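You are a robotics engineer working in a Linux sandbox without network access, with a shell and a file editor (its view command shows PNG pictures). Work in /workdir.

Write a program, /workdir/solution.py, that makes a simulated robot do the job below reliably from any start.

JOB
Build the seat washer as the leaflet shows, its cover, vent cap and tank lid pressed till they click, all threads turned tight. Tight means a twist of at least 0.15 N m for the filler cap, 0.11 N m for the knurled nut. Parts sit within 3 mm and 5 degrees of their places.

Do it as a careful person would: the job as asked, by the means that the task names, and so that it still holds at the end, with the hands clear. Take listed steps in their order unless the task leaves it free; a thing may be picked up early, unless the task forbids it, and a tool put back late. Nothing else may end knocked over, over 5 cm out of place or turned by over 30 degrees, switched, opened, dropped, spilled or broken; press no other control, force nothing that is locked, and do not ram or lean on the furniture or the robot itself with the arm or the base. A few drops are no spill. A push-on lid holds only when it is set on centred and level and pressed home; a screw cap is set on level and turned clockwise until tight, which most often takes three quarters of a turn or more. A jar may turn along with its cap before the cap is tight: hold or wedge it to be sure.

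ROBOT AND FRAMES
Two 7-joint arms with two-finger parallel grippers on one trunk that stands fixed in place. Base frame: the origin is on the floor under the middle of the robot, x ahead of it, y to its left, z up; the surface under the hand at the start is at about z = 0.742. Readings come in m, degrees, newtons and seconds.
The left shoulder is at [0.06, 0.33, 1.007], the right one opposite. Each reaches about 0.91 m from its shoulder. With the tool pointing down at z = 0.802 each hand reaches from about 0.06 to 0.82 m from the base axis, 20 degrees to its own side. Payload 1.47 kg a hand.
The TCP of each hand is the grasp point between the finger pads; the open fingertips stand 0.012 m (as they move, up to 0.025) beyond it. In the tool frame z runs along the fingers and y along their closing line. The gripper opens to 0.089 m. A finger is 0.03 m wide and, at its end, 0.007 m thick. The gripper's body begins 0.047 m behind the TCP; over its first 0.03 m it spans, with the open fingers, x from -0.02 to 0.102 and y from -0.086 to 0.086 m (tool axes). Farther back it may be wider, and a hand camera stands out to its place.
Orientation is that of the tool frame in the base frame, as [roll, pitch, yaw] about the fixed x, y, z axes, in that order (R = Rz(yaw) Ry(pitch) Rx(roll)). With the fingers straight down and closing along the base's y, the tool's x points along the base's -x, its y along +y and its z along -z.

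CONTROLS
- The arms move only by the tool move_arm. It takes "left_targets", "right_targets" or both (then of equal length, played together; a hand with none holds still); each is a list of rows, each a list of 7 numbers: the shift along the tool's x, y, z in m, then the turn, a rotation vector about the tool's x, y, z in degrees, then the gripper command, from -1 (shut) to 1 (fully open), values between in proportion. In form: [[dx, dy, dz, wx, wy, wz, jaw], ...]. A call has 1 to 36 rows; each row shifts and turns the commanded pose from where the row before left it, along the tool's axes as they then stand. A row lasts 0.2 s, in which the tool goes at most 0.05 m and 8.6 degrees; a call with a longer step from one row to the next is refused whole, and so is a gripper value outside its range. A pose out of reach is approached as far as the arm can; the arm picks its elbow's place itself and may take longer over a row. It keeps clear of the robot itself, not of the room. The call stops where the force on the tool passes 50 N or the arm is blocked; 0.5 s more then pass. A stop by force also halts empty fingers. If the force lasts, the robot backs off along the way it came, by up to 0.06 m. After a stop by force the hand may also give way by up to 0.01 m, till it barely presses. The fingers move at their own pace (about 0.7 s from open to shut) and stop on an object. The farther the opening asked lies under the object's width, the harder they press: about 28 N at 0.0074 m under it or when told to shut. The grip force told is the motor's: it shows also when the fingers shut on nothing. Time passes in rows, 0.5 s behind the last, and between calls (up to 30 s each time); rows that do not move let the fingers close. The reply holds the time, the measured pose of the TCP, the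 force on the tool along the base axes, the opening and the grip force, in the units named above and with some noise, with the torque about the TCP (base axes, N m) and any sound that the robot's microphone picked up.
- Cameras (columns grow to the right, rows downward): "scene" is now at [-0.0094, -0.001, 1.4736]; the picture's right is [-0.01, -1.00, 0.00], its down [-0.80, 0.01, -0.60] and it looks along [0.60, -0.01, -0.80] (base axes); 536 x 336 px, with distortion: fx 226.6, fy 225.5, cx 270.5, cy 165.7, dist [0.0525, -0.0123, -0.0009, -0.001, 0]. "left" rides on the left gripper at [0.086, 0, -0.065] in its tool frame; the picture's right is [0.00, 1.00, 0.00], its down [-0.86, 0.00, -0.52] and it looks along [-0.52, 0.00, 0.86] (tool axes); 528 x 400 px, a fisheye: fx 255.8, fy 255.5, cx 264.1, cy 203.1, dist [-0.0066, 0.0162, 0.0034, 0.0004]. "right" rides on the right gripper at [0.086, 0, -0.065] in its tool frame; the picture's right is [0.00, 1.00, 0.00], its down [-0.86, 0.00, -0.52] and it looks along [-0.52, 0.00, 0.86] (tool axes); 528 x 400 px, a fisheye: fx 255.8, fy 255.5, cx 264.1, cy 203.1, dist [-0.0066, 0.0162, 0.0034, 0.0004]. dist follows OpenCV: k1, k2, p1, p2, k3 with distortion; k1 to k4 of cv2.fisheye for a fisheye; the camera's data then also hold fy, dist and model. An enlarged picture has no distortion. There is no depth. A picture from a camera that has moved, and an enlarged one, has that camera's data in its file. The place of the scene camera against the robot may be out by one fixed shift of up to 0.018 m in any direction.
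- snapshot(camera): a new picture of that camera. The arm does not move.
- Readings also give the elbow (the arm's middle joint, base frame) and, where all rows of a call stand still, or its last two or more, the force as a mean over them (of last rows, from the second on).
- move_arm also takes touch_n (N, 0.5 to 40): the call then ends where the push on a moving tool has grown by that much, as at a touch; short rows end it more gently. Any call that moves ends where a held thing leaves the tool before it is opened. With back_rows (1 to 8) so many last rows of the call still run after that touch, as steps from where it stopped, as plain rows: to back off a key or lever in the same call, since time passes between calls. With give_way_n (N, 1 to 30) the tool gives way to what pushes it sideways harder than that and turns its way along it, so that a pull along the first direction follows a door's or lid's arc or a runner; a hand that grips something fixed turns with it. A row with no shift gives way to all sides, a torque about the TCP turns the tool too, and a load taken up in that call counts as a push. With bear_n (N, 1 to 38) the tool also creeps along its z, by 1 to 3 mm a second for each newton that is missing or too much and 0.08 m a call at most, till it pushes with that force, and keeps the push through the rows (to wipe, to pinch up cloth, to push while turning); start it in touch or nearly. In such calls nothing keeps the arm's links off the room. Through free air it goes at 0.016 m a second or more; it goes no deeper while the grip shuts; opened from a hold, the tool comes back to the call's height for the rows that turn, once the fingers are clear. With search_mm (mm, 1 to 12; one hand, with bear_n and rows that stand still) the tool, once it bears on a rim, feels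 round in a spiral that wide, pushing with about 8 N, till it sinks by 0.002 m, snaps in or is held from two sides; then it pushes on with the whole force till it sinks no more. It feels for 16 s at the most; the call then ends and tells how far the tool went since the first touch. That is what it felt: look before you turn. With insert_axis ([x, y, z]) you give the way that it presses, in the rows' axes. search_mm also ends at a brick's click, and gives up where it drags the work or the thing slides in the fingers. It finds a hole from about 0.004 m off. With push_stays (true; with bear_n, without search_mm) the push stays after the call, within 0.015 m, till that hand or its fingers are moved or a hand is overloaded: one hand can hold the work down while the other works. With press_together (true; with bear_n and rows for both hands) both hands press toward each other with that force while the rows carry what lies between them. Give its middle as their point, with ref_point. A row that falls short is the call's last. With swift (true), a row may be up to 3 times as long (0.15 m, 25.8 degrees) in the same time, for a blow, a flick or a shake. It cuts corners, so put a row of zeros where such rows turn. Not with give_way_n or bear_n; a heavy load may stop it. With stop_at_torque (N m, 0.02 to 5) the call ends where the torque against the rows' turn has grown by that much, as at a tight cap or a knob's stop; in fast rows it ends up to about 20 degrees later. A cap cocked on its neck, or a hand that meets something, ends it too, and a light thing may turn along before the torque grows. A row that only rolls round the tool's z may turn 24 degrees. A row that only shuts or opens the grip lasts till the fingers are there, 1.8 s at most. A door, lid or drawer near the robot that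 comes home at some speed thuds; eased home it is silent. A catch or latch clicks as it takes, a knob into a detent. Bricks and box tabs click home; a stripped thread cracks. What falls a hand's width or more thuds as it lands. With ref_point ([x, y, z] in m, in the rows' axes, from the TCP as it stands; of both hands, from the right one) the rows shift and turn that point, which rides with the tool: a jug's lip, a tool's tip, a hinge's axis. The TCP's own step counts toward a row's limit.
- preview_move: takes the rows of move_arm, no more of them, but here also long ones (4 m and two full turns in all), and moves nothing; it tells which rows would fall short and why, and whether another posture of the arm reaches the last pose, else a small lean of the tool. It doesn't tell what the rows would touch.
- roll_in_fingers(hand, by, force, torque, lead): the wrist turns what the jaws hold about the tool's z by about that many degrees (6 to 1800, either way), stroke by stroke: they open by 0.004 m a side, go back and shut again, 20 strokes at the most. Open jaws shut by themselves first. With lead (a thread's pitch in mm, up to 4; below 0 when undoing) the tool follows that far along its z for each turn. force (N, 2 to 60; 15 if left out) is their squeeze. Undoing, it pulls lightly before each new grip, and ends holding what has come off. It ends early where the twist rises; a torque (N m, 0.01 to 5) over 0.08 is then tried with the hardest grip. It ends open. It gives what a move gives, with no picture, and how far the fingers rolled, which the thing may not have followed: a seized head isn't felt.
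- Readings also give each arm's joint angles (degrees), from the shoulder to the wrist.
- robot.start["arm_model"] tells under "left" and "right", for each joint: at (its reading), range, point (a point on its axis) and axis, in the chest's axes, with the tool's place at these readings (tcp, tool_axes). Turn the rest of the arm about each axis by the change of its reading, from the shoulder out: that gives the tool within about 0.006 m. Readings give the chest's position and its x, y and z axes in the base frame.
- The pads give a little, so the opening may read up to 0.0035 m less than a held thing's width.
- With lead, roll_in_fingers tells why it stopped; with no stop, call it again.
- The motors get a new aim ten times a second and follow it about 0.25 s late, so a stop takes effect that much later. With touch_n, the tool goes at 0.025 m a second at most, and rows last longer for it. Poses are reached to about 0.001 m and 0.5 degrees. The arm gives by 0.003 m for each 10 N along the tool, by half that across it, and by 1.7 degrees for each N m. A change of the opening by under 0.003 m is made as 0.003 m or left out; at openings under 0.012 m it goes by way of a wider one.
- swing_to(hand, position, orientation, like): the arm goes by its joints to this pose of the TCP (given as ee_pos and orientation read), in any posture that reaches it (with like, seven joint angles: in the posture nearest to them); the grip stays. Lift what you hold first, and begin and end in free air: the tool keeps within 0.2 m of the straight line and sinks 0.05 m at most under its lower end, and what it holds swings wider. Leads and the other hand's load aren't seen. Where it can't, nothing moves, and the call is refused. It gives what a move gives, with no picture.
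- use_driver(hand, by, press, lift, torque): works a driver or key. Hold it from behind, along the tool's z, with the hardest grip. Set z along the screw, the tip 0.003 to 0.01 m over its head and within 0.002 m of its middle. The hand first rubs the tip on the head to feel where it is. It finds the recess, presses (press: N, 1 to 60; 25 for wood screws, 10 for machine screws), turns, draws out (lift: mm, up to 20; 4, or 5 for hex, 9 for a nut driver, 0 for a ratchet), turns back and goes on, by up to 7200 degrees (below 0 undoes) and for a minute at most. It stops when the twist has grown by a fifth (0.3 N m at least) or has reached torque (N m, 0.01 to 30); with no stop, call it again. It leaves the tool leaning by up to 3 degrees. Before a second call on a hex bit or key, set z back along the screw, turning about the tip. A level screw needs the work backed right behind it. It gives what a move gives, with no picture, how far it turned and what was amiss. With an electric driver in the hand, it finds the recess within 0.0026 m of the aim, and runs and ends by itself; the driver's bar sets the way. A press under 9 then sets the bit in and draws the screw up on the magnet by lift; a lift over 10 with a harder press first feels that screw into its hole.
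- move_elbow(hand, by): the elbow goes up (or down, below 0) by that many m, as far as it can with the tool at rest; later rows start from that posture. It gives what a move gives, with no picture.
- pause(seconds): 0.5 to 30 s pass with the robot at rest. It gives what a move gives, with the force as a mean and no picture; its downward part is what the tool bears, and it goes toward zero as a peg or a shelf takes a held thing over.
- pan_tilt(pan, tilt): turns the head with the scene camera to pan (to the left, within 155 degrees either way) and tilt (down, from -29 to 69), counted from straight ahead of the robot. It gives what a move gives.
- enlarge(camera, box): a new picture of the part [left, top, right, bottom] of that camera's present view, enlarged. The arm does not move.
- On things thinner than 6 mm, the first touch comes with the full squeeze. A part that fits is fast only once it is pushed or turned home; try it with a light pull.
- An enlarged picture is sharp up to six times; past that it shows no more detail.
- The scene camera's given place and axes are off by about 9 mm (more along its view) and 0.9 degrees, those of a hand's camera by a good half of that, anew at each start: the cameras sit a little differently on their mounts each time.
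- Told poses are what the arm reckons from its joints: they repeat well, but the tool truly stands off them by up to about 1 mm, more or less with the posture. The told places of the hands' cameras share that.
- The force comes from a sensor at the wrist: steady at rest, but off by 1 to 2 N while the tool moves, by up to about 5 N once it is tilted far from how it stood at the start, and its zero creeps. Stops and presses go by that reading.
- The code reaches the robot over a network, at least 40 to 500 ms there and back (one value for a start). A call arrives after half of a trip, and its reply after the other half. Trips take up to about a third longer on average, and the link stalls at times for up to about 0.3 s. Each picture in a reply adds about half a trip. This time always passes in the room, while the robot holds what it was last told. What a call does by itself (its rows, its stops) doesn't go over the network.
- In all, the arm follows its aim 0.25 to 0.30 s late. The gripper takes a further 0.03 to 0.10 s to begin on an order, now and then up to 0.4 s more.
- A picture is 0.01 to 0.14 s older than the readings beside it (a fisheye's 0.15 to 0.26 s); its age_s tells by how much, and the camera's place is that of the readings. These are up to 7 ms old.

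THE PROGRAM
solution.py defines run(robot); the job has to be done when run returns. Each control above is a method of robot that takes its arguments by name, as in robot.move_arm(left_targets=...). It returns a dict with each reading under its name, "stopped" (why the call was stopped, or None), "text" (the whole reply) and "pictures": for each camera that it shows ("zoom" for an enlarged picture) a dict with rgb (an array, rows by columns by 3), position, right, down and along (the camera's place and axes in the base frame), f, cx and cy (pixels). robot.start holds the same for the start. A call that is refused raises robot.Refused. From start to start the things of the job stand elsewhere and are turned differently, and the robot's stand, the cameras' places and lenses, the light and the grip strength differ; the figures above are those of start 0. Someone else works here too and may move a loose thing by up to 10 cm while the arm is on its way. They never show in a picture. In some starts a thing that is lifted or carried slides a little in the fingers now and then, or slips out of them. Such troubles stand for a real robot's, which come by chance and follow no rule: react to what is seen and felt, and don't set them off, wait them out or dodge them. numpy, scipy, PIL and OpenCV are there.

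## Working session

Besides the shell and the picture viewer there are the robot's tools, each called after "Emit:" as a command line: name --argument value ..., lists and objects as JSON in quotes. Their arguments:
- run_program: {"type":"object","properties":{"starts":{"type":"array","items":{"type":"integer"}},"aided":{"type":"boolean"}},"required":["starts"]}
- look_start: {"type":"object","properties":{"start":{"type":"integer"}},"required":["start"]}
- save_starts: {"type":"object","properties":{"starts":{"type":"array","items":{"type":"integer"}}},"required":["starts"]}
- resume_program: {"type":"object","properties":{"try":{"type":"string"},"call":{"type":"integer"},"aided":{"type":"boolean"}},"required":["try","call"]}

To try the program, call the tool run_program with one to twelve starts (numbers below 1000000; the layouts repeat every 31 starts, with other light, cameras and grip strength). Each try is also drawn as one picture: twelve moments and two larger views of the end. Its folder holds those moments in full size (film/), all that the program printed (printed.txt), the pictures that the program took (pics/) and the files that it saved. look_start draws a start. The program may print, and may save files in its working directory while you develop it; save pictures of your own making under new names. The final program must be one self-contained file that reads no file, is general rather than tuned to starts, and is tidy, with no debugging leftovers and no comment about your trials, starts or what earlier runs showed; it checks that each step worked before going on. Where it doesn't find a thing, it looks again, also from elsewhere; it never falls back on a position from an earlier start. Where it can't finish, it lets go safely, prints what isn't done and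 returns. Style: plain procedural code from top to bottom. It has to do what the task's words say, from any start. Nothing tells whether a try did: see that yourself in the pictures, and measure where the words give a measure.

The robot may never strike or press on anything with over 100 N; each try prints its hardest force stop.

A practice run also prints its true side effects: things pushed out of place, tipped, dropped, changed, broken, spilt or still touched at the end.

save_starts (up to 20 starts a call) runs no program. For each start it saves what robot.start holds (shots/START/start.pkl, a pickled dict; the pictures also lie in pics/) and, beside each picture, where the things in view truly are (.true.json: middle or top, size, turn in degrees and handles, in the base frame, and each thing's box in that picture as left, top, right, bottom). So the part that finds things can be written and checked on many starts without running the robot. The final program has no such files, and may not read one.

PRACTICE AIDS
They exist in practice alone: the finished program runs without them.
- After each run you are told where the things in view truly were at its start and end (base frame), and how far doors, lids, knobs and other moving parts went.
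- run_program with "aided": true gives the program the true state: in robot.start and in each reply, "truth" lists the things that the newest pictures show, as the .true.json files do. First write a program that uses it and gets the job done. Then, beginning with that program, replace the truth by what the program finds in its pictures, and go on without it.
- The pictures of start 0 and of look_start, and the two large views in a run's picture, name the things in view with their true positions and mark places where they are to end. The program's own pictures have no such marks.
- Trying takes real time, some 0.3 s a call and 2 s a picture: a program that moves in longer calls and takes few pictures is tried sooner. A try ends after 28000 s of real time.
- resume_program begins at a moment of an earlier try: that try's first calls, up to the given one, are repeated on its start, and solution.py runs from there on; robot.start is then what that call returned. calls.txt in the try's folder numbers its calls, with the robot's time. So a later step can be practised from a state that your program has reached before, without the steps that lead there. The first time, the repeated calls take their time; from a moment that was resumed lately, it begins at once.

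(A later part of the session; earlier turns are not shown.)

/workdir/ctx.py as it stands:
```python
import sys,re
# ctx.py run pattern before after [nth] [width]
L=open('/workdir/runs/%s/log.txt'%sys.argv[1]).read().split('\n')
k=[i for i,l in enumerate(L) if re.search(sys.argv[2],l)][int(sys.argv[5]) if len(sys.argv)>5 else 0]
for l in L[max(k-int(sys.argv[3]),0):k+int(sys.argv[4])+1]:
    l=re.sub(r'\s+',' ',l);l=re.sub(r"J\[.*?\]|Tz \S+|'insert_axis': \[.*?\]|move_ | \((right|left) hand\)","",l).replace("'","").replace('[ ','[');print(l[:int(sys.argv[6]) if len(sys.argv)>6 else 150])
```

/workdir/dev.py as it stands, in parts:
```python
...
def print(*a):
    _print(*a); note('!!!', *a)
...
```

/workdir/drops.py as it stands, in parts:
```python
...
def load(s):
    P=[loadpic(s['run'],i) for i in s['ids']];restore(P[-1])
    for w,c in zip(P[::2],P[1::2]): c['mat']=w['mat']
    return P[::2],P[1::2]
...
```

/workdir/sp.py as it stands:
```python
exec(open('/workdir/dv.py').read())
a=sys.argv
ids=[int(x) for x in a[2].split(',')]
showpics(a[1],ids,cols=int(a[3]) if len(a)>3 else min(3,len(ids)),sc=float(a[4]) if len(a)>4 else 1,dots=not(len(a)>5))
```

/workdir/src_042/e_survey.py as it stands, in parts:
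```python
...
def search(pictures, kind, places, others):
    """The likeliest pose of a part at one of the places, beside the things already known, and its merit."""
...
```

```bash
cd /workdir; awk '/PLAN cover/{f=1} /PLAN foam/{f=0} f' runs/042_start95/log.txt | grep -v picture | sed -E 's/\s+/ /g; s/Tz [^ ]+//; s/\{.right hand out of reach.*row [0-9]+: /{/' | cut -c1-200 | sed -n '1,3p;12,14p;40,95p'; echo; grep -h "PLAN cover" runs/04[12]*/log.txt | cut -c1-130
```

```text
PLAN cover RELAY 39 right pinch 58 back 0 tilt 75 from [ 747. -335. 771.] roll 45 to [427. 28. 742.] roll 1
#240 460s swing L 0 [379.8, 500.0, 1042.1] F [0.1, 0.0, 0.7]  g 54.8 0.0 J[-64, -37, 24, 137, 26, 68, -50] 
#241 463s swing R 0 [769.2, -298.1, 991.9] F [1.9, 0.0, 0.0]  g 29.6 0.0 J[10, 51, -2, 41, -21, 83, -40] 
#250 481s move_ R 16 [418.4, 20.1, 930.7] F [4.9, 1.4, -1.9]  g 56.1 17.4 J[-20, -14, 67, 151, 176, 40, -164] 
#251 484s move_ R 26 {'touch_n': 5} [419.9, 20.1, 888.3] F [4.7, 1.3, -2.2]  g 56.1 16.8 J[-41, -61, 98, 153, 175, 52, -115] {joint 5 at its end (1 is at the shoulder); short by 0.007 m and 0.0 degree
#252 484s move_ R 17 {'touch_n': 5} [420.7, 19.9, 883.2] F [4.7, 1.3, -2.3]  g 56.1 16.0 J[-42, -56, 99, 152, 176, 52, -121] {joint 5 at its end (1 is at the shoulder); short by 0.005 m and 0.0 degree
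 sought cover [ 753.33 -338.19 770.54] tilt 89.6 yaw 52.0
PLAN cover RELAY 41 right pinch 58 back 0 tilt 75 from [ 753. -338. 771.] roll 45 to [427. 28. 742.] roll 1
#281 542s swing R 0 [776.5, -301.4, 992.4] F [1.9, 0.5, 0.8]  g 88.4 0.1 J[9, 52, 0, 39, -22, 82, -40] 
#282 543s move_ R 3 [776.5, -301.5, 992.0] F [1.8, 0.1, 0.6]  g 66.4 0.0 
#284 545s move_ R 5 [775.6, -302.3, 871.8] F [1.7, -0.1, 0.2]  g 66.4 0.0 
#285 548s move_ R 9 {'touch_n': 5} [776.1, -302.3, 839.0] F [1.7, -0.2, 0.5]  g 66.4 0.0 J[9, 63, 0, 44, -22, 74, -38] 
 sight cover 0.63 d[-1.07 0.03 0.79] r[-0.73 0.52 -0.3 ] [ 752.27 -338.15 771.33] tilt 90.5 yaw -124.2
 askew cover 0.82 [ 752.1 -338.3 771.57] tilt 91.1 yaw -39.7
 ends [70.7, 3.6, 35.1, 14.8]
#287 550s move_ R 17 {'touch_n': 5} [772.7, -301.0, 821.1] F [2.9, 0.0, 0.6]  g 66.4 0.1 J[16, 54, -8, 68, -33, 55, -21] stopped in row 7 (right hand): TOUCH 
!!! cover: the fingers met something
#288 552s move_ R 7 [771.4, -299.8, 992.4] F [3.0, 0.2, 0.3]  g 66.4 0.0 
PLAN cover RELAY 52 right pinch 58 back 30 tilt 75 from [ 752. -338. 772.] roll 40 to [427. 103. 742.] roll -9
#289 556s swing R 0 [774.8, -269.9, 992.1] F [3.2, 0.0, 0.5]  g 66.4 0.1 J[18, 49, -7, 49, -30, 77, -31] 
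#290 557s move_ R 3 [774.8, -269.9, 991.9] F [2.9, 0.2, 0.4]  g 66.4 0.0 
#292 559s move_ R 5 [774.4, -269.3, 871.6] F [2.7, 0.4, 0.2]  g 66.4 0.1 
#293 561s move_ R 7 {'touch_n': 5} [774.6, -270.2, 847.2] F [3.0, 0.3, 0.5]  g 66.4 0.0 
 sight cover 0.83 d[ 1.08 -1.95 -0.83] r[ 0.44 -0.31 0.96] [ 753.18 -340.25 770.75] tilt 90.6 yaw -36.8
 ends [85.4, 8.1, 28.8, 14.6]
#295 565s move_ R 17 {'touch_n': 5} [782.0, -285.4, 782.7] F [2.7, 0.1, 0.6]  g 66.4 0.0 J[17, 60, -8, 63, -33, 54, -19] 
#296 567s move_ R 5 [782.0, -285.8, 782.7] F [2.8, -0.1, 1.1]  g 56.1 16.4 
#297 569s move_ R 5 [782.2, -285.4, 812.8] F [3.3, 0.2, -0.2]  g 56.1 16.3 
#298 573s move_ R 17 [416.1, 92.8, 945.4] F [5.0, 1.2, -2.5]  g 56.1 16.6 J[20, 27, 38, 147, 15, -67, -20] 
#299 578s move_ R 25 {'touch_n': 5} [417.0, 92.5, 833.7] F [5.0, 1.3, -1.9]  g 56.1 16.3 J[26, 52, 29, 138, 6, -82, -23] 
 held cover 0.79 d[ 0.64 -0.21 0.11] r[0.02 0.7 0.34]
#301 580s move_ R 3 [416.9, 93.2, 819.3] F [4.6, 1.4, -2.0]  g 56.1 16.5 
#302 583s move_ R 13 {'touch_n': 2.5} [416.8, 92.8, 801.9] F [4.6, 1.9, -0.8]  g 56.1 16.0 J[28, 57, 27, 135, 5, -84, -23] stopped in row 11 (right hand): TOUCH 
#303 584s move_ R 3 [416.8, 92.7, 801.9] F [4.3, 1.8, -1.2]  g 65.5 0.0 
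#304 587s move_ R 9 [397.1, 72.5, 850.0] F [4.7, 1.4, -1.7]  g 65.5 0.0 J[26, 47, 30, 145, 8, -84, -22] 
PLAN cover final 8 right pinch 58 back 0 tilt 0 from [427. 103. 742.] roll -5 to [645. -90. 766.] roll -7
#305 590s move_ R 6 [397.2, 73.4, 991.7] F [4.8, 1.4, -1.9]  g 65.5 0.0 
#306 594s swing R 0 [426.4, 103.0, 992.4] F [0.3, 0.3, 0.1]  g 65.5 0.1 J[49, 18, 1, 90, 0, 72, 5] 
#307 595s move_ R 3 [426.4, 103.1, 992.3] F [0.7, 0.1, 0.4]  g 72.5 0.1 
#309 597s move_ R 5 [426.8, 103.0, 882.1] F [0.6, 0.4, 0.5]  g 72.5 0.1 
#310 599s move_ R 5 {'touch_n': 5} [427.1, 102.8, 872.8] F [0.5, 0.1, 0.6]  g 72.5 0.2 
 sight cover 0.74 d[ 1.5 0.57 -0.05] r[ 0.36 -0.38 0. ] [428.01 103.25 741.95] tilt 0.5 yaw 60.0
 askew cover 0 [428.01 103.25 741.95] tilt 0.5 yaw 60.0
#312 602s move_ R 11 {'touch_n': 5} [427.8, 102.8, 836.9] F [0.5, 0.1, 0.1]  g 72.5 0.0 J[50, 27, 0, 103, 0, 50, 4] 
#313 604s move_ R 5 [427.7, 103.0, 837.1] F [0.5, 0.2, 0.0]  g 57.5 16.6 
#314 606s move_ R 4 [428.4, 102.7, 866.9] F [0.3, 0.5, -0.2]  g 57.5 17.0 
#315 609s move_ R 12 [645.0, -90.0, 975.6] F [0.7, 0.6, 0.2]  g 57.5 16.5 J[29, 34, -10, 68, 6, 78, 4] 
#316 611s move_ R 7 {'touch_n': 5} [645.1, -90.0, 955.2] F [0.7, -0.1, 0.0]  g 57.5 17.3 
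 washer 0.8 444 d[0.61 0.24 0.09] r[ 0. -0.05 0.03] [645.96 -89.53 742.09] tilt 0.1 yaw -90.0
 held cover 0.64 d[-0.07 0.16 0.34] r[-0.05 0.29 0. ]
#318 613s move_ R 4 {'touch_n': 5} [646.7, -88.7, 949.5] F [0.6, 0.0, -0.1]  g 57.5 16.8 
#319 618s move_ R 23 {'touch_n': 3} [647.8, -88.5, 862.9] F [0.3, 0.0, 0.7]  g 57.5 17.1 J[30, 39, -11, 80, 8, 63, 3] stopped in row 23 (right hand): TOUCH 
#320 620s move_ R 6 {'bear_n': 10, 'insert_axis': [0.01, 0.0, 1.0]} [649.1, -88.7, 862.7] F [-1.8, -0.9, 9.4]  g 57.5 16.7 
 pressed cover ['d[3.11 1. 1.11] r[ 0.3 -0.5 0. ]']
#321 622s move_ R 3 [648.9, -88.7, 863.0] F [0.1, -0.2, 0.4]  g 66.4 0.0 
#322 624s move_ R 6 [647.5, -88.9, 893.4] F [0.4, 0.2, 0.2]  g 66.4 0.0 
 washer 0.81 337 d[-0.79 -0.14 -0.05] r[-0.02 -0.14 -0.08] [645.17 -89.67 741.95] tilt 0.1 yaw -90.1
 sight cover 0.72 d[ 0.59 0.55 -0.69] r[ 0.28 -0.63 0. ] [645.69 -89.12 766.76] tilt 0.8 yaw 29.9
 askew cover 0 [645.69 -89.12 766.76] tilt 0.8 yaw 29.9
 seated cover 0.72 d[0.58 0.55 0.81] r[ 0.28 -0.63 0. ]
#324 626s move_ R 3 [644.8, -89.5, 925.0] F [0.7, 0.1, 0.2]  g 66.4 0.1 
#325 628s move_ R 3 [644.7, -89.5, 925.0] F [0.8, 0.0, 0.2]  g 42.4 0.0 

PLAN cover RELAY 34 right pinch 58 back 30 tilt 60 from [ 708. -504.  771.] roll 91 to [494. -13. 742.] roll -11
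PLAN cover final 46 right pinch 58 back 0 tilt 75 from [ 703. -407.  772.] roll 112 to [ 648. -153.  767.] roll 137
PLAN cover final 46 right pinch 58 back 0 tilt 75 from [ 703. -407.  772.] roll 112 to [ 648. -153.  767.] roll 137
PLAN cover final 46 right pinch 58 back 0 tilt 75 from [ 703. -407.  772.] roll 112 to [ 648. -153.  767.] roll 137
PLAN cover final 46 right pinch 58 back 0 tilt 75 from [ 703. -407.  772.] roll 112 to [ 648. -153.  767.] roll 137
PLAN cover final 46 right pinch 58 back 0 tilt 75 from [ 703. -407.  772.] roll 112 to [ 648. -153.  767.] roll 137
PLAN cover final 46 right pinch 58 back 0 tilt 75 from [ 703. -407.  772.] roll 112 to [ 648. -153.  767.] roll 137
PLAN cover final 46 right pinch 58 back 0 tilt 75 from [ 703. -407.  772.] roll 112 to [ 648. -153.  767.] roll 137
PLAN cover final 46 right pinch 58 back 0 tilt 75 from [ 703. -407.  772.] roll 112 to [ 648. -153.  767.] roll 137
PLAN cover final 46 right pinch 58 back 0 tilt 75 from [ 703. -407.  772.] roll 112 to [ 648. -153.  767.] roll 137
PLAN cover final 19 right pinch 58 back 0 tilt 60 from [ 445. -226.  771.] roll -40 to [ 642. -123.  767.] roll -9
PLAN cover final 19 right pinch 58 back 0 tilt 60 from [ 448. -229.  771.] roll -35 to [ 641. -122.  766.] roll -9
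PLAN cover final 25 right pinch 58 back 0 tilt 75 from [ 487. -117.  771.] roll -29 to [698. -21. 766.] roll -18
PLAN cover final 19 right pinch 58 back 0 tilt 45 from [523. -98. 771.] roll -60 to [648. -23. 767.] roll 89
PLAN cover final 37 right pinch 58 back 0 tilt 75 from [ 641. -331.  771.] roll 100 to [695. -90. 767.] roll -9
PLAN cover final 33 right pinch 58 back 0 tilt 75 from [ 640. -332.  771.] roll 101 to [694. -90. 766.] roll 15
PLAN cover final 20 right pinch 58 back 0 tilt 60 from [ 442. -201.  771.] roll 39 to [594. -90. 764.] roll 9
PLAN cover final 19 right pinch 58 back 0 tilt 45 from [582. -31. 771.] roll 42 to [694. -40. 767.] roll 96
PLAN cover final 19 right pinch 58 back 0 tilt 60 from [586.  23. 771.] roll 97 to [ 670. -111.  766.] roll -3
PLAN cover final 20 right pinch 58 back 0 tilt 75 from [ 403. -165.  771.] roll 3 to [627. -41. 767.] roll 5
PLAN cover final 27 right pinch 58 back 0 tilt 75 from [ 446. -234.  771.] roll -10 to [ 645. -141.  766.] roll 20
PLAN cover final 22 right pinch 58 back 0 tilt 60 from [ 537. -390.  769.] roll -121 to [ 646. -139.  766.] roll 96
PLAN cover final 20 right pinch 58 back 0 tilt 75 from [ 566. -290.  771.] roll -95 to [ 646. -139.  766.] roll -5
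PLAN cover final 21 right pinch 58 back 0 tilt 75 from [ 377. -183.  771.] roll -20 to [610. -45. 766.] roll 12
PLAN cover final 26 left pinch 58 back 0 tilt 60 from [501.   7. 771.] roll -135 to [713. -87. 766.] roll -121
PLAN cover final 20 right pinch 58 back 0 tilt 60 from [365. -30. 771.] roll 30 to [ 612. -136.  766.] roll -3
PLAN cover final 22 right pinch 58 back 0 tilt 75 from [471.   5. 771.] roll -43 to [683.  55. 767.] roll 22
PLAN cover RELAY 34 right pinch 58 back 30 tilt 60 from [ 708. -504.  771.] roll 91 to [451.   2. 742.] roll 17
PLAN cover final 8 right pinch 58 back 0 tilt 0 from [451.   2. 742.] roll -5 to [ 648. -154.  767.] roll 2
PLAN cover final 28 left pinch 58 back 0 tilt 75 from [457.  81. 771.] roll -82 to [ 648. -154.  767.] roll -120
PLAN cover final 19 right pinch 58 back 0 tilt 60 from [ 446. -226.  771.] roll -40 to [ 642. -123.  766.] roll 14
PLAN cover final 32 right pinch 58 back 0 tilt 75 from [ 640. -332.  771.] roll 100 to [694. -91. 765.] roll 14
PLAN cover final 19 right pinch 58 back 0 tilt 45 from [581. -31. 771.] roll 43 to [694. -40. 766.] roll -100
PLAN cover final 7 right pinch 58 back 0 tilt 0 from [425. -94. 742.] roll -3 to [578. -74. 767.] roll 4
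PLAN cover RELAY 39 right pinch 58 back 0 tilt 75 from [ 747. -335.  771.] roll 45 to [427.  28. 742.] roll 1
PLAN cover RELAY 41 right pinch 58 back 0 tilt 75 from [ 753. -338.  771.] roll 45 to [427.  28. 742.] roll 1
PLAN cover RELAY 52 right pinch 58 back 30 tilt 75 from [ 752. -338.  772.] roll 40 to [427. 103. 742.] roll -9
PLAN cover final 8 right pinch 58 back 0 tilt 0 from [427. 103. 742.] roll -5 to [645. -90. 766.] roll -7
PLAN cover final 18 right pinch 58 back 0 tilt 45 from [ 542. -109.  771.] roll -64 to [ 723. -151.  766.] roll -95
PLAN cover final 29 right pinch 58 back 0 tilt 75 from [ 484. -404.  771.] roll 2 to [ 688. -181.  766.] roll -3
PLAN cover final 19 left pinch 58 back 0 tilt 60 from [487.  58. 771.] roll -42 to [679.  74. 766.] roll 8
```

```bash
cd /workdir; cat > t72.py <<'E'
import glob,re
for f in sorted(glob.glob('runs/04[12]*/log.txt')+glob.glob('runs/038*/log.txt')):
    L=open(f).read().split('\n');on=False;out=[]
    for l in L:
        if l.startswith('PLAN'):
            on='cover' in l and int(re.search(r'tilt (\d+)',l).group(1))>=30
            if on: out.append('|t'+re.search(r'tilt (\d+)',l).group(1));held=False
        m=re.search(r'g ([\d.]+) ([\d.]+) J\[(.*?)\]',l)
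        if on and m and float(m.group(2))>5 and 50<float(m.group(1))<60: out.append(','.join(m.group(3).split(', ')[2:3]+m.group(3).split(', ')[4:]))
    print(f[5:-8],' '.join(out)[:150])
E
python3 t72.py; python3 - <<'E'
import pickle
s=pickle.load(open('/workdir/shots/0/start.pkl','rb'))
for h in ('left','right'):
    m=s['arm_model'][h]
    print([j['range'] for j in (m['joints'] if 'joints' in m else m)])
E
```

```text
038_start41 
038_start42 |t60 -10,153,3,-150 -30,159,20,-146
038_start43 |t45 29,32,60,85 28,34,50,77
038_start44 |t60 13,133,4,-141 -8,149,20,-152
038_start45 |t45 7,42,76,72 7,44,66,63
038_start46 |t45 122,76,100,58 127,80,93,49
038_start65 |t45 36,24,61,90 34,25,51,81
038_start67 |t75 -45,-6,-54,28 -37,3,-66,31
038_start70 |t60 -60,169,7,-159 -63,163,25,-136 -61,165,28,-135
038_start93 
038_start94 |t60 -41,-50,-31,58 -43,-30,-44,50
038_start97 |t45 -21,58,84,69 -20,62,76,59
041_start16 |t60 |t75 |t75 |t75 |t75 |t75 |t75 |t75 |t75 |t75
041_start17 |t60 40,-140,12,135 33,-65,8,60 31,-67,7,63 28,-65,7,62 29,-63,6,59 27,-67,6,62 26,-64,5,59 26,-63,6,59 24,-66,6,62 23,-68,6,64 32,16,107,43 28,10,86,
041_start18 |t75 -14,-152,25,164 -1,-156,36,164 0,-157,40,166
041_start19 |t45 -4,-45,74,-76 -7,-46,64,-67
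041_start20 |t75 -64,175,24,-141 -66,175,28,-133 -67,176,28,-133 -69,176,28,-129 -72,17,63,-117 -57,28,43,-120 -63,22,36,-104 |t75 15,159,27,-168 -1,162,43,-169
041_start21 |t60 -21,150,9,-151 -29,161,28,-157
041_start22 |t45 -41,-16,62,-94 -39,-18,53,-87 -38,-18,52,-85
041_start23 |t60 -44,149,5,-132 -48,163,21,-136
041_start24 |t75 51,5,-55,-31 41,-3,-65,-35
041_start25 |t75 74,4,-47,-55 61,-11,-55,-60
041_start26 |t60 |t75 16,-172,31,172 16,-174,49,170
041_start27 |t75 -65,-24,-68,49 -52,-9,-77,46
042_start100 |t60 -24,-54,39,-85 -28,-56,32,-75
042_start101 |t60 -56,169,6,-160 -11,123,-8,-113 -21,128,-6,-117 -18,124,-6,-113 -11,115,-9,-105 -14,116,-9,-106 -12,113,-8,-103 65,132,-94,-175 65,132,-94,-176 65
042_start102 |t75 -6,-37,-46,24 61,-55,30,15 59,-57,26,17 55,-56,28,16 60,-51,30,13 58,-55,27,16 50,-61,19,20 49,-59,17,16
042_start47 |t60 -2,144,13,-149 -2,158,31,-167 -2,160,36,-171 |t75 4,-98,55,-59 4,-105,57,-47
042_start48 |t60 -12,-38,-33,25 -14,-24,-48,15
042_start51 |t75 13,159,27,-168 -6,163,43,-167
042_start53 |t45 -15,58,71,79 -14,62,66,71 -13,63,64,69
042_start72 
042_start95 |t75 67,176,40,-164 98,175,52,-115 99,176,52,-121 99,175,52,-133 112,39,86,-58 114,43,75,-58 116,43,75,-57 |t75 |t75 38,15,-67,-20 29,6,-82,-23 27,5,-
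042_start96 |t45 36,24,61,90 34,25,51,81
042_start98 |t75 -41,-5,-54,24 -34,2,-65,28
042_start99 |t60 16,32,-28,-28 21,21,-44,-23Traceback (most recent call last):
  File "<stdin>", line 5, in <module>
TypeError: string indices must be integers, not 'str'
```

```bash
cd /workdir; python3 ctx.py 042_start48 '!!! lid' 26 22 0 170; cat src/h_threads.py
```

```text
 sight lid 0.65 d[-0.32 -0.31 0.24] r[-0.77 2.6 -0.13] [641.32 -216.82 866.15] tilt 2.6 yaw 88.5
 askew lid 0.92 [646.86 -216.63 867.95] tilt 3.6 yaw 88.9
 seated lid 0.92 d[5.92 -0.13 3.04] r[-0.44 -3.51 0.23]
#482 1020s R 12 [644.2, -219.6, 999.5] F [-0.5, -0.8, -0.1]  g 24.1 0.0  
#483 picture right
#484 1024s R 12 [642.8, -215.6, 929.2] F [-0.2, -0.4, 0.0]  g 24.1 0.0  
 washer 0.82 140 d[-0.13 0.46 0. ] r[-0.01 -0.02 0.13] [642.66 -122.78 742. ] tilt 0.0 yaw -91.0
 sight waste 1.0 d[-0.4 0.06 -0.29] r[-0.1 0.34 -0.15] [640.6 -216.7 774.44] tilt 0.3 yaw 88.8
 sight lid 0.66 d[1.72 -0.44 -0.29] r[0.68 -1.68 -0.65] [643.52 -217.66 865.14] tilt 1.5 yaw 88.2
 askew lid 0 [643.52 -217.66 865.14] tilt 1.5 yaw 88.2
 seated lid 0.66 d[2.42 -1.14 0.71] r[0.68 -1.68 -0.65]
#485 1026s R 3 [642.7, -218.5, 946.7] F [-0.4, -0.9, -0.2]  g 24.1 0.0 
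#486 1028s R 3 [642.7, -218.5, 946.6] F [-0.3, -1.1, -0.2]  g 4.4 0.0 
#487 picture right
 washer 0.88 187 d[0.39 0.02 -0.24] r[-0.07 -0.23 -0.31] [643.05 -122.76 741.76] tilt 0.2 yaw -91.3
 sight waste 0.69 d[-0.42 0.09 0.04] r[-0.53 1.01 -0.06] [640.35 -216.6 774.61] tilt 1.0 yaw 88.6
 sight lid 0.87 d[4.09 0.03 1.83] r[0.4 -3.84 0.27] [646.38 -216.32 867.43] tilt 3.1 yaw 88.9
 seated lid 0.87 d[4.8 -0.66 2.83] r[0.4 -3.84 0.27]
#488 1030s R 4 [644.0, -216.0, 925.6] F [-0.4, -0.6, 0.3]  g 4.4 0.0 
#489 1032s R 7 {touch_n: 4} [644.9, -216.0, 920.7] F [-0.7, -0.7, 0.8]  g 4.4 0.2 stopped in row 6: TOUCH 
#490 1035s R 8 {bear_n: 22, } [646.0, -215.6, 919.9] F [-7.1, -2.1, 22.0]  g 3.7 2.5 
#491 1037s R 8 {bear_n: 30, } [646.8, -215.5, 919.8] F [-9.2, -2.8, 29.6]  g 3.7 2.6 
#492 1039s R 8 {bear_n: 38, } [647.7, -215.5, 919.9] F [-10.7, -3.0, 37.2]  g 3.7 2.7 
#493 1041s R 5 [640.0, -216.9, 920.8] F [-0.4, -1.3, 1.6]  g 4.1 0.1 
#494 1042s R 5 [641.7, -216.1, 932.2] F [-0.4, -0.7, 0.1]  g 4.4 0.0 stopped in row 2: the held thing left the tool 
#495 1044s R 4 [644.0, -216.8, 949.7] F [-0.6, -0.8, 0.0]  g 4.4 0.0 
!!! lid: it doesnt click
#496 1046s R 5 [643.6, -216.7, 1009.8] F [-0.3, -0.6, 0.1]  g 4.4 0.1 
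PLAN lid final 10 right pinch 16.3 back 0 tilt 0 from [646. -216. 867.] roll -12 to [642. -216. 865.] roll -13
#497 1047s swing R 0 [645.5, -216.1, 991.4] F [-0.6, -0.8, -0.1]  g 4.4 0.2  
#498 1049s R 3 [645.5, -216.1, 991.9] F [-0.5, -0.9, 0.0]  g 30.3 0.2 
#499 picture right
#500 1051s R 4 [645.8, -216.0, 938.4] F [-0.4, -0.9, -0.1]  g 30.3 0.0 
#501 1053s R 5 {touch_n: 5} [646.0, -216.1, 928.5] F [-0.5, -0.4, 0.2]  g 30.3 0.0 
#502 picture right
 sight lid 0.91 d[-3.53 -0.39 0.47] r[0.02 -0.04 -0.21] [642.86 -216.71 867.9 ] tilt 3.1 yaw 88.7
#503 1056s R 8 {touch_n: 5} [642.3, -216.5, 907.2] F [-0.2, -0.8, -0.1]  g 30.3 0.0 
#504 1058s R 5 [642.3, -216.5, 907.3] F [-0.3, -0.7, -0.2]  g 15.9 18.0 
#505 1060s R 5 [642.5, -216.6, 937.4] F [-0.2, -0.6, -0.8]  g 15.9 18.4 
#506 1061s R 4 [643.9, -215.2, 947.6] F [-0.3, -0.7, -0.2]  g 15.9 19.2 
#507 1064s R 8 {touch_n: 5} [644.1, -215.1, 919.3] F [-0.4, -0.7, -0.3]  g 15.9 19.2 
#508 picture right
 washer 0.84 167 d[0.21 -0.23 0.05] r[-0.11 -0.17 0.14] [643.26 -122.99 742.05] tilt 0.2 yaw -91.2
 sight waste 0.91 d[-0.54 0.18 -0.07] r[-0.1 0.27 0.25] [640.69 -216.73 774.85] tilt 0.2 yaw 89.1
 held lid 0.85 d[-0.29 0.2 -0.12] r[-0.41 -0.34 -0.29]
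#509 1066s R 4 {touch_n: 5} [642.7, -216.3, 913.2] F [-0.4, -0.6, -0.1]  g 15.9 18.3 
#510 1068s R 3 {touch_n: 3} [643.1, -216.1, 905.5] F [-0.2, -0.7, 1.1]  g 15.9 18.7 stopped in row 3: TOUCH 
#511 1070s R 6 {bear_n: 10, } [643.2, -215.9, 904.9] F [-2.0, -1.5, 10.0]  g 15.9 18.2 
 pressed lid [d[0.63 0.41 0.8 ] r[-0.08 0.05 0.14]]
# ---------------------------------------------------------------- making parts fast

# For each part that clicks: the opening of the fingers whose tips press on it, and the height at which they do.
CLICKS = {"cover": (42, 104), "vent": (30, 23), "lid": (4, 27.6)}
# For each thread: its pitch, and the twist to turn it to, which lies well over the one asked for.
THREADS = {"nut": (1.0, 0.15), "cap": (3.0, 0.21)}


def come_over(step, hand, pose, rise, gap):
    """Brings the hand over a pose in the frame of a fitted part, and looks where that part is exactly."""
    goal = leaned(hand, raised(things[step.name]["pose"] @ pose, rise))
    if np.linalg.norm((tool(hand) - goal)[:2, 3]) > 30 or angle_between(tool(hand)[:3, 2], goal[:3, 2]) > 15:
        swing(hand, at_height(hand, goal, HIGH))
    go(hand, goal)
    grip(hand, gap)
    check_seated(step, hand, step.rest)


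def click(step):
    """Presses a part home with the fingertips."""
    name, (gap, top) = step.name, CLICKS[step.name]
    presses = np.array([shift(z=top) @ pointing(spin, tilt) @ shift(np.clip(3.5 * tilt, -14, 14), 0, -fingertip(gap))
                        for spin in range(0, 360, 15) for tilt in range(-16, 17, 4)])
    poses = things[name]["pose"] @ presses
    cost = {hand: costs(hand, poses, gap, bodies(name), poses[0, :3, 3], 30, 4) + [miss(hand, pose) / 60 for pose in poses]
            for hand in SIDE}
    hand = min(SIDE, key=lambda hand: cost[hand].min())
    if not np.isfinite(cost[hand].min()):
        raise Trouble("no hand can press it")
    chosen = presses[cost[hand].argmin()]
    take_turn(hand)
    come_over(step, hand, chosen, 30, gap)
    on_it = things[name]["pose"] @ chosen
    go(hand, raised(on_it, 6), step=12)
    if not move(hand, raised(on_it, -7), step=2, touch_n=4)["stopped"]:
        raise Trouble("the fingertips missed it")
    for force in (22, 30, 38):
        press(hand, -Z, force, 8)
        if name in now["fast"] and now["catches"] >= len(now["fast"] & set(CLICKS)):
            break
    go(hand, raised(on_it, 30), step=12)
    if name not in now["fast"]:
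        things[name]["fitted"] = False
        raise Trouble("it doesn't click")


def strokes_for(name, hand, others, most):
    """The longest clockwise run of holds, 10 degrees apart, in which the hand can turn a part where it sits."""
    pose, pinch, best = things[name]["pose"], PINCHES[name][0], []
    facing = outward(hand, pose @ hold(pinch, 0, 0)) - bearing(pose[:3, 0])
    for tilt in range(0, 21, 4):
        holds = np.array([hold(pinch, facing + roll, tilt) for roll in range(140, -141, -10)])
        good = (spare_reach(hand, raised(pose @ holds, 8)) > 5) & (room(pose @ holds, pinch.width + 8, others) > 1)
        for first in sorted(range(len(good)), key=lambda k: abs(k + most / 2 - len(good) / 2)):
            count = np.argmin(np.r_[good[first:first + most], False])
            if count > len(best) + 1:
                best = holds[first:first + count]
    return best


def arc(hand, name, end):
    """Poses that lead the hand round a part's axis to the end pose."""
    middle, start = things[name]["pose"], tool(hand)
    roll = roll_between(hand, start, end)
    unrolled = turn(-middle[:3, 2] * roll, middle[:3, 3]) @ end
    shares = np.linspace(0, 1, int(abs(roll) / 19.5) + 2)[1:]
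    return [turn(middle[:3, 2] * roll * k, middle[:3, 3]) @ between(hand, start, unrolled, k) for k in shares]


def come_round(step, hand, holds):
    """Brings the open fingers down round a part that sits on its thread."""
    if len(holds) < 4:
        raise Trouble("there is no room to turn it")
    come_over(step, hand, holds[0], 30, PINCHES[step.name][0].width + 8)
    pose = things[step.name]["pose"] @ holds[0]
    go(hand, leaned(hand, raised(pose, 22)), step=12)
    lower(hand, pose)


def stroke(step, hand, holds, **options):
    """Rolls back round a part, grips it, turns it through the holds and lets go.

    Returns after how many degrees the turn was stopped, if it was.
    """
    name, pinch = step.name, PINCHES[step.name][0]
    start = things[name]["pose"]
    move(hand, *arc(hand, name, start @ holds[0]), bend=21, rest=2, swift=True)
    go(hand, start @ holds[0])
    take_hold(hand, pinch, gently=False)
    lead = np.clip(height_over(place_of(step), start), 0, THREADS[name][0] * (len(holds) - 1) / 36)
    stopped = move(hand, *arc(hand, name, start @ shift(z=-lead) @ holds[-1]), **options)["stopped"]
    turned = abs(roll_between(hand, start @ holds[0], tool(hand)))
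    things[name]["pose"] = start @ shift(z=-min(lead, THREADS[name][0] * turned / 360))
    grip(hand, pinch.width + 8)
    return turned if stopped else None


def steady_motor(hand):
    """Pinches the impeller from the side with the other hand, so that the motor can't turn along with the nut.

    Returns the holds in which this hand can turn the nut beside it.
    """
    helper, impeller, pinch = other(hand), things["impeller"]["pose"], PINCHES["impeller"][0]
    toward = bearing(shoulder(helper) - impeller[:3, 3]) - bearing(impeller[:3, 0])
    best = (-np.inf, None, [])
    for aside in range(-60, 61, 10):
        for tilt in (50, 55, 60):
            pose = impeller @ shift(z=4) @ pointing(toward + aside, -tilt) @ shift(12.5, 0, 7 - fingertip(pinch.width))
            free = room(np.array([raised(pose, by) for by in (0, 30, 60)]), pinch.width + LEEWAY, bodies("impeller", "nut")).min()
            if free > 2:
                holds = strokes_for("nut", hand, bodies("nut") + [(hand_shape(pinch.width), pose)], 6)
                merit = 3 * len(holds) - 40 / free - abs(aside) / 20 - abs(tilt - 55) / 5
                if merit > best[0]:
                    best = (merit, pose, holds)
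    _, pose, holds = best
    if len(holds) < 4:
        raise Trouble("there is no room to hold the motor")
    take_turn(helper)
    swing(helper, raised(pose, 170))
    grip(helper, pinch.width + LEEWAY)
    go(helper, raised(pose, 35))
    lower(helper, pose)
    take_hold(helper, pinch)
    return holds


def screw(step):
    """Turns a part that rests on the start of its thread down until it is tight."""
    name, pinch, (pitch, torque) = step.name, PINCHES[step.name][0], THREADS[step.name]
    hand = max(SIDE, key=lambda hand: spare_reach(hand, place_of(step) @ hold(pinch, 0, 0)))
    take_turn(hand)
    holds = strokes_for(name, hand, bodies(name), 29 if name == "nut" else 14)
    come_round(step, hand, holds)
    now["fast"].add(name)
    if name == "nut":
        turns = np.clip(height_over(place_of(step), things[name]["pose"]) + 2, 0, step.rest + 1) / pitch
        for _ in range(int(np.ceil(turns * 36 / (len(holds) - 1)))):
            stroke(step, hand, holds, bend=21, rest=1, swift=True)
        let_go(hand, pinch)
        holds = steady_motor(hand)
        come_round(step, hand, holds)
    before = None
    for _ in range(40):
        stop = stroke(step, hand, holds, bend=4, stop_at_torque=torque)
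        if before is not None and stop is not None and stop < 30:
            break
        before = stop
    else:
        raise Trouble("it doesn't get tight")
    let_go(hand, pinch)
    check_seated(step, hand, 0)
    if name == "nut":
        park(hand)
        let_go(other(hand), PINCHES["impeller"][0])
```

```bash
cd /workdir; grep -n "PLAN\|!!!\|SEEK\|sought\|fallen" runs/042_start51/log.txt | cut -c1-150 | tail -32; python3 ctx.py 042_start51 '!!! nozzle' 30 3 0 170
```

```text
219:SEEK motor
249:   fallen motor [ 659. -423.  792.] 0.26 [ 707.08 -425.94  757.26] tilt 89.7 yaw -136.3
259:   fallen motor [ 572. -429.  771.] 0.30 [ 509.26 -392.74  813.32] tilt 165.1 yaw 133.7
270:   fallen motor [714. 108. 782.] 0.35 [719.6  110.   741.71] tilt 1.1 yaw 0.1
281:   fallen motor [ 546. -182.  779.] 0.21 [ 537.05 -189.2   744.31] tilt 15.9 yaw -102.9
292:   fallen motor [585. 279. 799.] 0.18 [583.32 267.62 772.62] tilt 109.8 yaw -109.1
294:   sought motor [485.48 133.98 742.  ] tilt 0.0 yaw -0.1
295:PLAN nozzle RELAY 35 left pinch 54.2 back 0 tilt 28 from [811.   8. 742.] roll 32 to [518.  36. 742.] roll -16
315:PLAN motor final 14 right pinch 35.6 back 0 tilt 0 from [485. 134. 742.] roll -48 to [694. -91. 769.] roll -6
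347:PLAN impeller final 9 right pinch 46.8 back 0 tilt 0 from [ 541. -182.  742.] roll 73 to [695. -90. 828.] roll -7
378:PLAN nut final 15 right pinch 21.6 back 0 tilt 0 from [ 490. -325.  742.] roll -76 to [694. -90. 839.] roll 8
513:PLAN cover final 32 right pinch 58 back 0 tilt 75 from [ 640. -332.  771.] roll 100 to [694. -91. 765.] roll 14
559:PLAN foam final 18 right pinch 43.6 back 0 tilt 8 from [ 505. -112.  742.] roll 4 to [694. -90. 862.] roll -6
591:PLAN vent final 15 right pinch 58.4 back 0 tilt 0 from [ 504. -398.  742.] roll 69 to [694. -90. 861.] roll -6
633:PLAN clean final 21 left pinch 58.6 back 0 tilt 4 from [648. 237. 742.] roll -92 to [693.   4. 773.] roll 28
662:PLAN strainer final 20 left pinch 30.8 back 0 tilt 8 from [717. 107. 742.] roll -28 to [696.   5. 875.] roll -3
692:PLAN cap final 14 left pinch 41.6 back 0 tilt 8 from [550. 142. 742.] roll -41 to [697.   5. 878.] roll -3
800:PLAN waste final 17 right pinch 59 back 0 tilt 0 from [ 743. -406.  742.] roll 49 to [ 697. -182.  775.] roll -13
832:PLAN float final 9 right pinch 29.8 back 0 tilt 0 from [ 581. -381.  742.] roll 66 to [ 694. -183.  840.] roll 77
862:PLAN lid final 42 right pinch 52.4 back 0 tilt 20 from [ 845. -387.  742.] roll -0 to [ 695. -184.  864.] roll 84
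908:PLAN nozzle final 19 left pinch 54.2 back 0 tilt 8 from [518.  36. 742.] roll -11 to [643. -90. 765.] roll -143
944:!!! nozzle: it doesn't sit right
946:SEEK nozzle
966:   fallen nozzle [ 697. -189.  851.] 0.29 [ 727.47 -187.66  874.66] tilt 106.0 yaw -90.2
976:   fallen nozzle [ 627. -188.  789.] 0.08 [ 684.77 -164.92  746.03] tilt 6.1 yaw 13.9
986:   fallen nozzle [644. -90. 811.] 0.59 [638.81 -90.76 766.67] tilt 1.6 yaw 97.1
996:   fallen nozzle [ 761. -209.  784.] 0.00 
1006:   fallen nozzle [639. -85. 829.] 0.62 [635.9  -90.72 765.98] tilt 3.4 yaw 97.6
1017:   fallen nozzle [619.   5. 812.] 0.00 
1018:   sought nozzle [635.9  -90.72 765.98] tilt 3.4 yaw 97.6
1019:PLAN nozzle final 28 right pinch 54.2 back 0 tilt 16 from [638. -91. 766.] roll -17 to [644. -90. 767.] roll -25
1051:!!! The seat washer is built.
#651 1379s L 5 {touch_n: 5} [518.7, 34.2, 859.0] F [-0.1, 0.6, -0.2]  g 68.4 0.1 
#652 picture left
 sight nozzle 0.58 d[-0.47 0.36 0.66] r[-0.1 0.07 -0.76] [517.05 35.97 742.66] tilt 0.1 yaw 44.2
 askew nozzle 0 [517.05 35.97 742.66] tilt 0.1 yaw 44.2
#653 1382s L 10 {touch_n: 5} [518.7, 34.2, 828.4] F [0.1, 0.7, -0.1]  g 68.4 0.0  
#654 1384s L 5 [518.8, 34.2, 828.7] F [0.0, 0.7, -0.2]  g 55.7 22.1 
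#655 1386s L 5 [519.3, 34.7, 858.6] F [0.0, 0.7, -0.5]  g 55.7 22.0 
#656 1391s L 23 [640.0, -89.4, 1005.2] F [-0.1, 0.4, -0.5]  g 55.7 22.6  
#657 1397s L 27 {touch_n: 5} [640.0, -89.9, 882.2] F [0.1, 0.3, -0.5]  g 55.7 22.2  
#658 picture left
 washer 0.8 205 d[1.07 1.92 1. ] r[0.02 0.23 0.3 ] [695.74 -89. 743. ] tilt 0.2 yaw -90.1
 held nozzle 0.54 d[0.58 0.31 -0.48] r[-0.52 0.06 -1.56]
#659 1399s L 3 {touch_n: 5} [641.9, -88.6, 877.9] F [-0.2, 0.6, -0.4]  g 55.7 22.2 
#660 1400s L 8 {touch_n: 3} [642.4, -88.5, 872.1] F [-0.3, 0.8, 0.1]  g 55.7 22.2 stopped in row 4: TOUCH 
#661 1404s L 15 {bear_n: 8, } [642.9, -88.5, 853.1] F [-0.5, 1.7, 7.6]  g 55.7 22.7  
 pressed nozzle [d[1.04 -0.06 0.25] r[-0.22 -0.24 -0.06]]
#662 1406s L 3 [642.9, -88.5, 853.3] F [0.1, 0.4, -0.3]  g 62.5 0.1 
#663 1408s L 5 [641.4, -88.8, 878.5] F [0.1, 0.3, -0.3]  g 62.5 0.1 
#664 picture left
 washer 0.76 222 d[0.26 0.06 0.83] r[0.01 0.22 -0.05] [696.01 -88.95 742.83] tilt 0.2 yaw -90.1
 sight nozzle 0.56 d[0.6 -0.48 0.32] r[-0.6 -0.18 2.34] [644.7 -90. 767.35] tilt 0.6 yaw -87.8
 askew nozzle 0.71 [646.9 -88.35 767.32] tilt 1.5 yaw -84.0
 seated nozzle 0.71 d[2.8 0.47 0.29] r[0.46 -1.65 6.14]
#665 1412s L 12 [643.9, -92.5, 948.4] F [0.1, 0.5, -0.2]  g 62.5 0.0  
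#666 picture left
#667 1415s L 12 [641.5, -88.6, 878.4] F [-0.2, 0.4, -0.4]  g 62.5 0.1  
 washer 0.8 228 d[-0.39 -1.08 1.43] r[-0.24 0.07 0.02] [695.62 -90.03 743.43] tilt 0.2 yaw -90.1
 sight nozzle 0 d[0. 0. 0.] r[-0. -0. 0.] [643.64 -89.82 767.49] tilt 0.2 yaw -90.1
 askew nozzle 0 [643.64 -89.82 767.49] tilt 0.2 yaw -90.1
 seated nozzle 0 d[0. 0. 0.] r[-0. -0. 0.]
!!! nozzle: it doesnt sit right
#668 1418s L 6 [641.4, -88.4, 991.9] F [0.0, 0.4, -0.3]  g 62.5 0.0 
SEEK nozzle
#669 1420s swing L 0 [379.3, 500.4, 1042.2] F [0.1, 0.5, -0.6]  g 62.5 0.1  
```

```bash
cd /workdir; python3 ctx.py 042_start48 'PLAN lid' 0 30 0 170; python3 sp.py 042_start51 652,658,664,666 2 1.1
```

```text
PLAN lid final 15 right pinch 16.3 back 0 tilt 0 from [480. -479. 742.] roll 14 to [641. -217. 865.] roll -12
#464 986s swing R 0 [479.5, -479.2, 991.8] F [-0.2, -0.8, 0.1]  g 37.4 0.1  
#465 987s R 3 [479.8, -479.0, 991.8] F [-0.3, -0.8, 0.1]  g 30.3 0.1 
#466 picture right
#467 989s R 5 [480.0, -479.2, 871.8] F [-0.2, -0.9, 0.0]  g 30.3 0.0 
#468 994s R 17 {touch_n: 5} [479.9, -479.2, 801.2] F [-0.1, -0.8, 0.2]  g 30.3 0.1  
#469 picture right
 sight lid 0.68 d[-2.38 0.2 -0.05] r[0.05 0. 1.19] [477.58 -478.43 741.95] tilt 0.1 yaw 85.9
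 askew lid 0 [477.58 -478.43 741.95] tilt 0.1 yaw 85.9
#470 997s R 8 {touch_n: 5} [477.4, -478.5, 780.8] F [0.1, -0.7, 0.3]  g 30.3 0.1 
#471 999s R 5 [477.5, -478.5, 780.8] F [0.1, -0.7, 0.3]  g 15.9 18.4 
#472 1000s R 4 [477.4, -478.2, 810.5] F [-0.2, -0.9, -0.3]  g 15.9 18.3 
#473 1004s R 12 [641.4, -215.9, 944.2] F [-0.1, -0.9, -0.4]  g 15.9 17.8  
#474 1006s R 8 {touch_n: 5} [641.7, -216.7, 918.4] F [0.2, -0.6, -0.1]  g 15.9 18.2 
#475 picture right
 washer 0.86 194 d[-0.08 -0.53 0.13] r[-0.05 -0.12 -0.46] [643.17 -123.11 742.13] tilt 0.1 yaw -91.4
 sight waste 0.85 d[0.19 0.17 -0.04] r[-0.17 0.35 0.35] [641.02 -216.88 774.87] tilt 0.3 yaw 89.0
 held lid 0.85 d[0.28 -0.16 0.47] r[0.5 1.18 -0.07]
#476 1008s R 4 {touch_n: 5} [642.4, -216.7, 913.1] F [-0.3, -0.8, -0.5]  g 15.9 18.3 
#477 1010s R 3 {touch_n: 3} [641.9, -216.1, 910.9] F [-0.5, -0.9, 0.6]  g 15.9 18.1 stopped in row 3: TOUCH 
#478 1012s R 8 {bear_n: 10, } [644.2, -215.9, 907.6] F [-1.0, -0.7, 8.4]  g 15.9 18.2 
 pressed lid [d[2.89 0.39 3.42] r[0.1 -1. -0.19]]
#479 1014s R 3 [644.1, -215.9, 907.7] F [-0.3, -0.8, 0.0]  g 24.1 0.1 
#480 1016s R 5 [642.5, -215.9, 929.6] F [0.2, -0.8, -0.5]  g 24.1 0.2 
#481 picture right
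 washer 0.85 172 d[-0.38 -0.13 0.07] r[-0.1 -0.09 0.25] [642.79 -123.24 742.07] tilt 0.1 yaw -91.1
 sight waste 0.92 d[0.2 0.71 -0.02] r[0.13 0.01 -0.21] [641.07 -216.46 774.91] tilt 0.1 yaw 88.7
 sight lid 0.65 d[-0.32 -0.31 0.24] r[-0.77 2.6 -0.13] [641.32 -216.82 866.15] tilt 2.6 yaw 88.5
 askew lid 0.92 [646.86 -216.63 867.95] tilt 3.6 yaw 88.9
 seated lid 0.92 d[5.92 -0.13 3.04] r[-0.44 -3.51 0.23]
#482 1020s R 12 [644.2, -219.6, 999.5] F [-0.5, -0.8, -0.1]  g 24.1 0.0  
```

View /workdir/v.png

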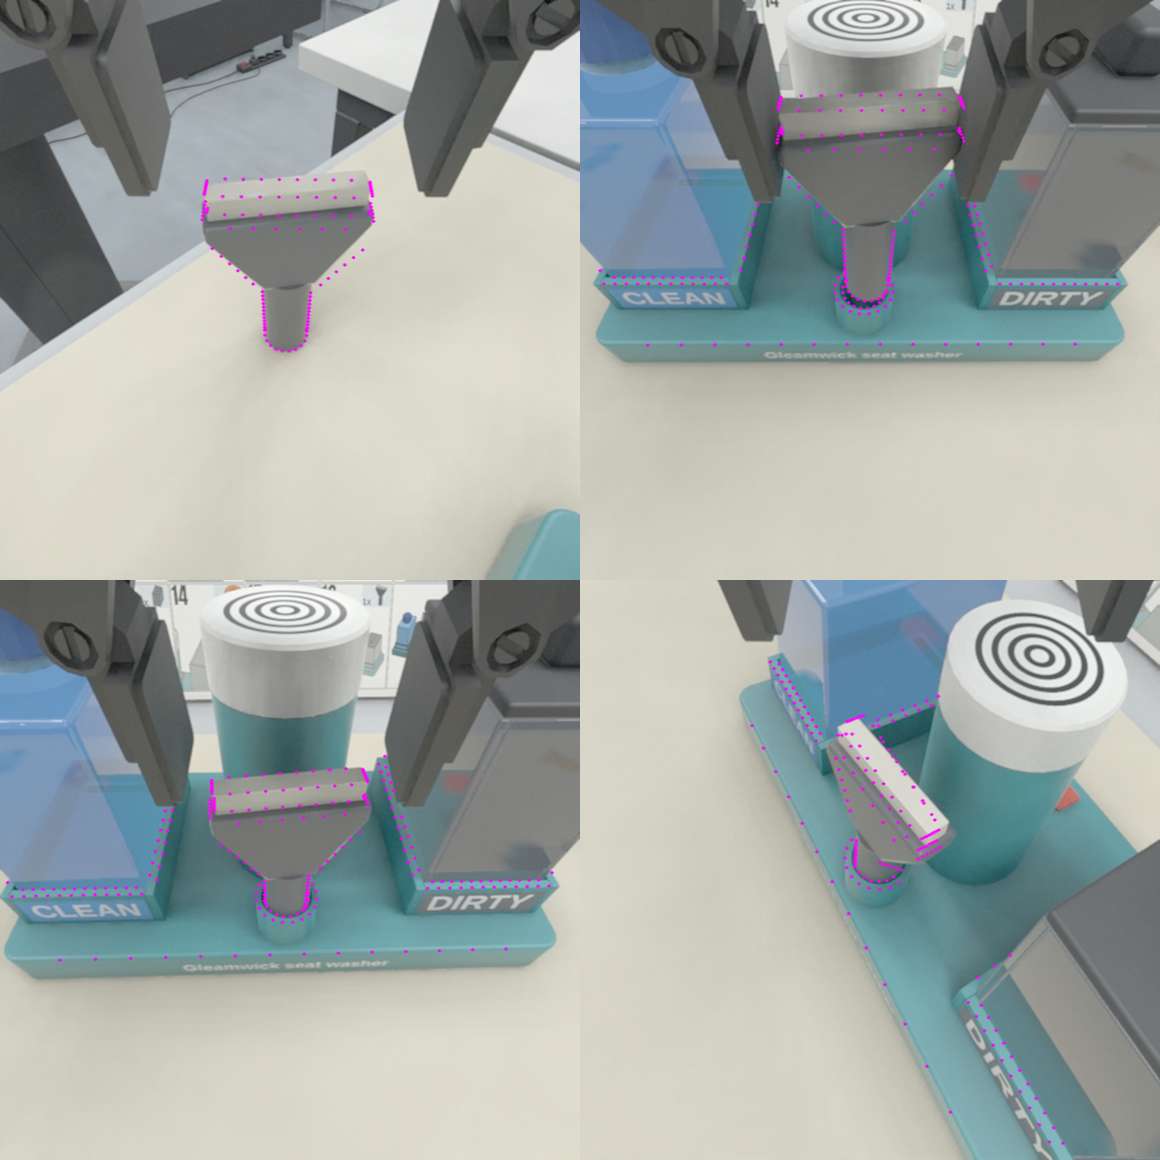

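```bash
cd /workdir; grep -n "search motor\|search nozzle\|sight nozzle\|held nozzle" runs/042_start51/log.txt | cut -c1-150; grep -c . runs/042_start51/log.txt; grep -h "search" runs/042_*/log.txt | awk '$3>=6 && $4<0.42 {print $2,$3,$4}' | sort | tr '\n' ';'; echo; grep -h "sight nozzle\|held nozzle\|seated nozzle" runs/04[12]_*/log.txt | awk '{print $1,$3}' | sort | awk '{a[$1]=a[$1]" "$2} END{for(k in a) print k,a[k]}'; cat ed.py
```

```text
45:   search motor 6 0.34 [485.88 133.89 742.  ] tilt 0.0 yaw -0.3
49:   search nozzle 6 0.48 [810.58   8.06 742.  ] tilt 0.0 yaw 93.8
64:   search motor 10 0.37 [485.32 133.55 742.  ] tilt 0.0 yaw -0.1
293:   search motor 6 0.36 [485.48 133.98 742.  ] tilt 0.0 yaw -0.1
302:   sight nozzle 0.55 d[2.78 2.44 0.57] r[-0.21  0.57  1.05] [813.36  10.5  742.57] tilt 0.6 yaw 94.9
310:   held nozzle 0.6 d[-0.88  0.4  -0.86] r[-0.11 -0.57 -0.29]
916:   sight nozzle 0.58 d[-0.47  0.36  0.66] r[-0.1   0.07 -0.76] [517.05  35.97 742.66] tilt 0.1 yaw 44.2
925:   held nozzle 0.54 d[ 0.58  0.31 -0.48] r[-0.52  0.06 -1.56]
934:   sight nozzle 0.56 d[ 0.6  -0.48  0.32] r[-0.6  -0.18  2.34] [644.7  -90.   767.35] tilt 0.6 yaw -87.8
941:   sight nozzle 0 d[0. 0. 0.] r[-0. -0.  0.] [643.64 -89.82 767.49] tilt 0.2 yaw -90.1
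1027:   sight nozzle 0.96 d[ 1.31 -0.47 -0.9 ] r[-0.16  0.11 -0.29] [637.21 -91.19 765.08] tilt 3.5 yaw 97.3
1035:   held nozzle 0.84 d[1.03 0.03 0.25] r[0.01 0.5  0.29]
1046:   sight nozzle 0.78 d[-3.67 -0.03 -0.13] r[-0.17  2.44  0.73] [639.23 -90.52 764.76] tilt 2.7 yaw 90.5
1051
base 13 0.26;base 13 0.27;base 13 0.29;base 13 0.30;base 6 0.40;base 9 0.24;base 9 0.24;base 9 0.24;base 9 0.26;base 9 0.27;boot 10 0.29;boot 6 0.30;boot 6 0.37;cap 6 0.40;cap 6 0.40;cover 10 0.41;cover 6 0.29;motor 10 0.37;motor 10 0.40;motor 6 0.34;motor 6 0.36;motor 6 0.38;seal 6 0.39;seal 6 0.39;stand 6 0.17;stand 6 0.26;strainer 6 0.38;
seated  0 0.69 0.71 0.73 0.76 0.77 0.78 0.78 0.78 0.79 0.8 0.84 0.85 0.86 0.88 0.9 0.9 0.94 0.95 0.96 1.0 1.0
held  0.54 0.6 0.61 0.61 0.67 0.7 0.71 0.73 0.75 0.76 0.78 0.79 0.8 0.81 0.82 0.83 0.83 0.84 0.84 0.84 0.85 0.86 0.86 0.87 0.87 0.9
sight  0 0.55 0.56 0.58 0.63 0.69 0.7 0.73 0.74 0.76 0.77 0.78 0.78 0.78 0.79 0.8 0.8 0.81 0.81 0.81 0.81 0.82 0.82 0.82 0.83 0.83 0.83 0.84 0.84 0.84 0.84 0.85 0.85 0.86 0.86 0.86 0.88 0.88 0.9 0.9 0.9 0.94 0.95 0.96 0.96 0.97 1.0 1.0
def sub(f,a,b):
    f='/workdir/src/'+[x for x in __import__('os').listdir('/workdir/src') if x.startswith(f)][0]
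    s=open(f).read();assert s.count(a)==1,(f,a,s.count(a));open(f,'w').write(s.replace(a,b))
def redef(f,name,new):
    import re
    f='/workdir/src/'+[x for x in __import__('os').listdir('/workdir/src') if x.startswith(f)][0]
    s=open(f).read();m=re.search(r'^def %s\(.*?(?=^\S|\Z)'%name,s,re.S|re.M);assert m,name
    tail=m.group(0)[len(m.group(0).rstrip('\n')):]
    open(f,'w').write(s[:m.start()]+(new.strip('\n')+tail if new else '')+s[m.end():])
```

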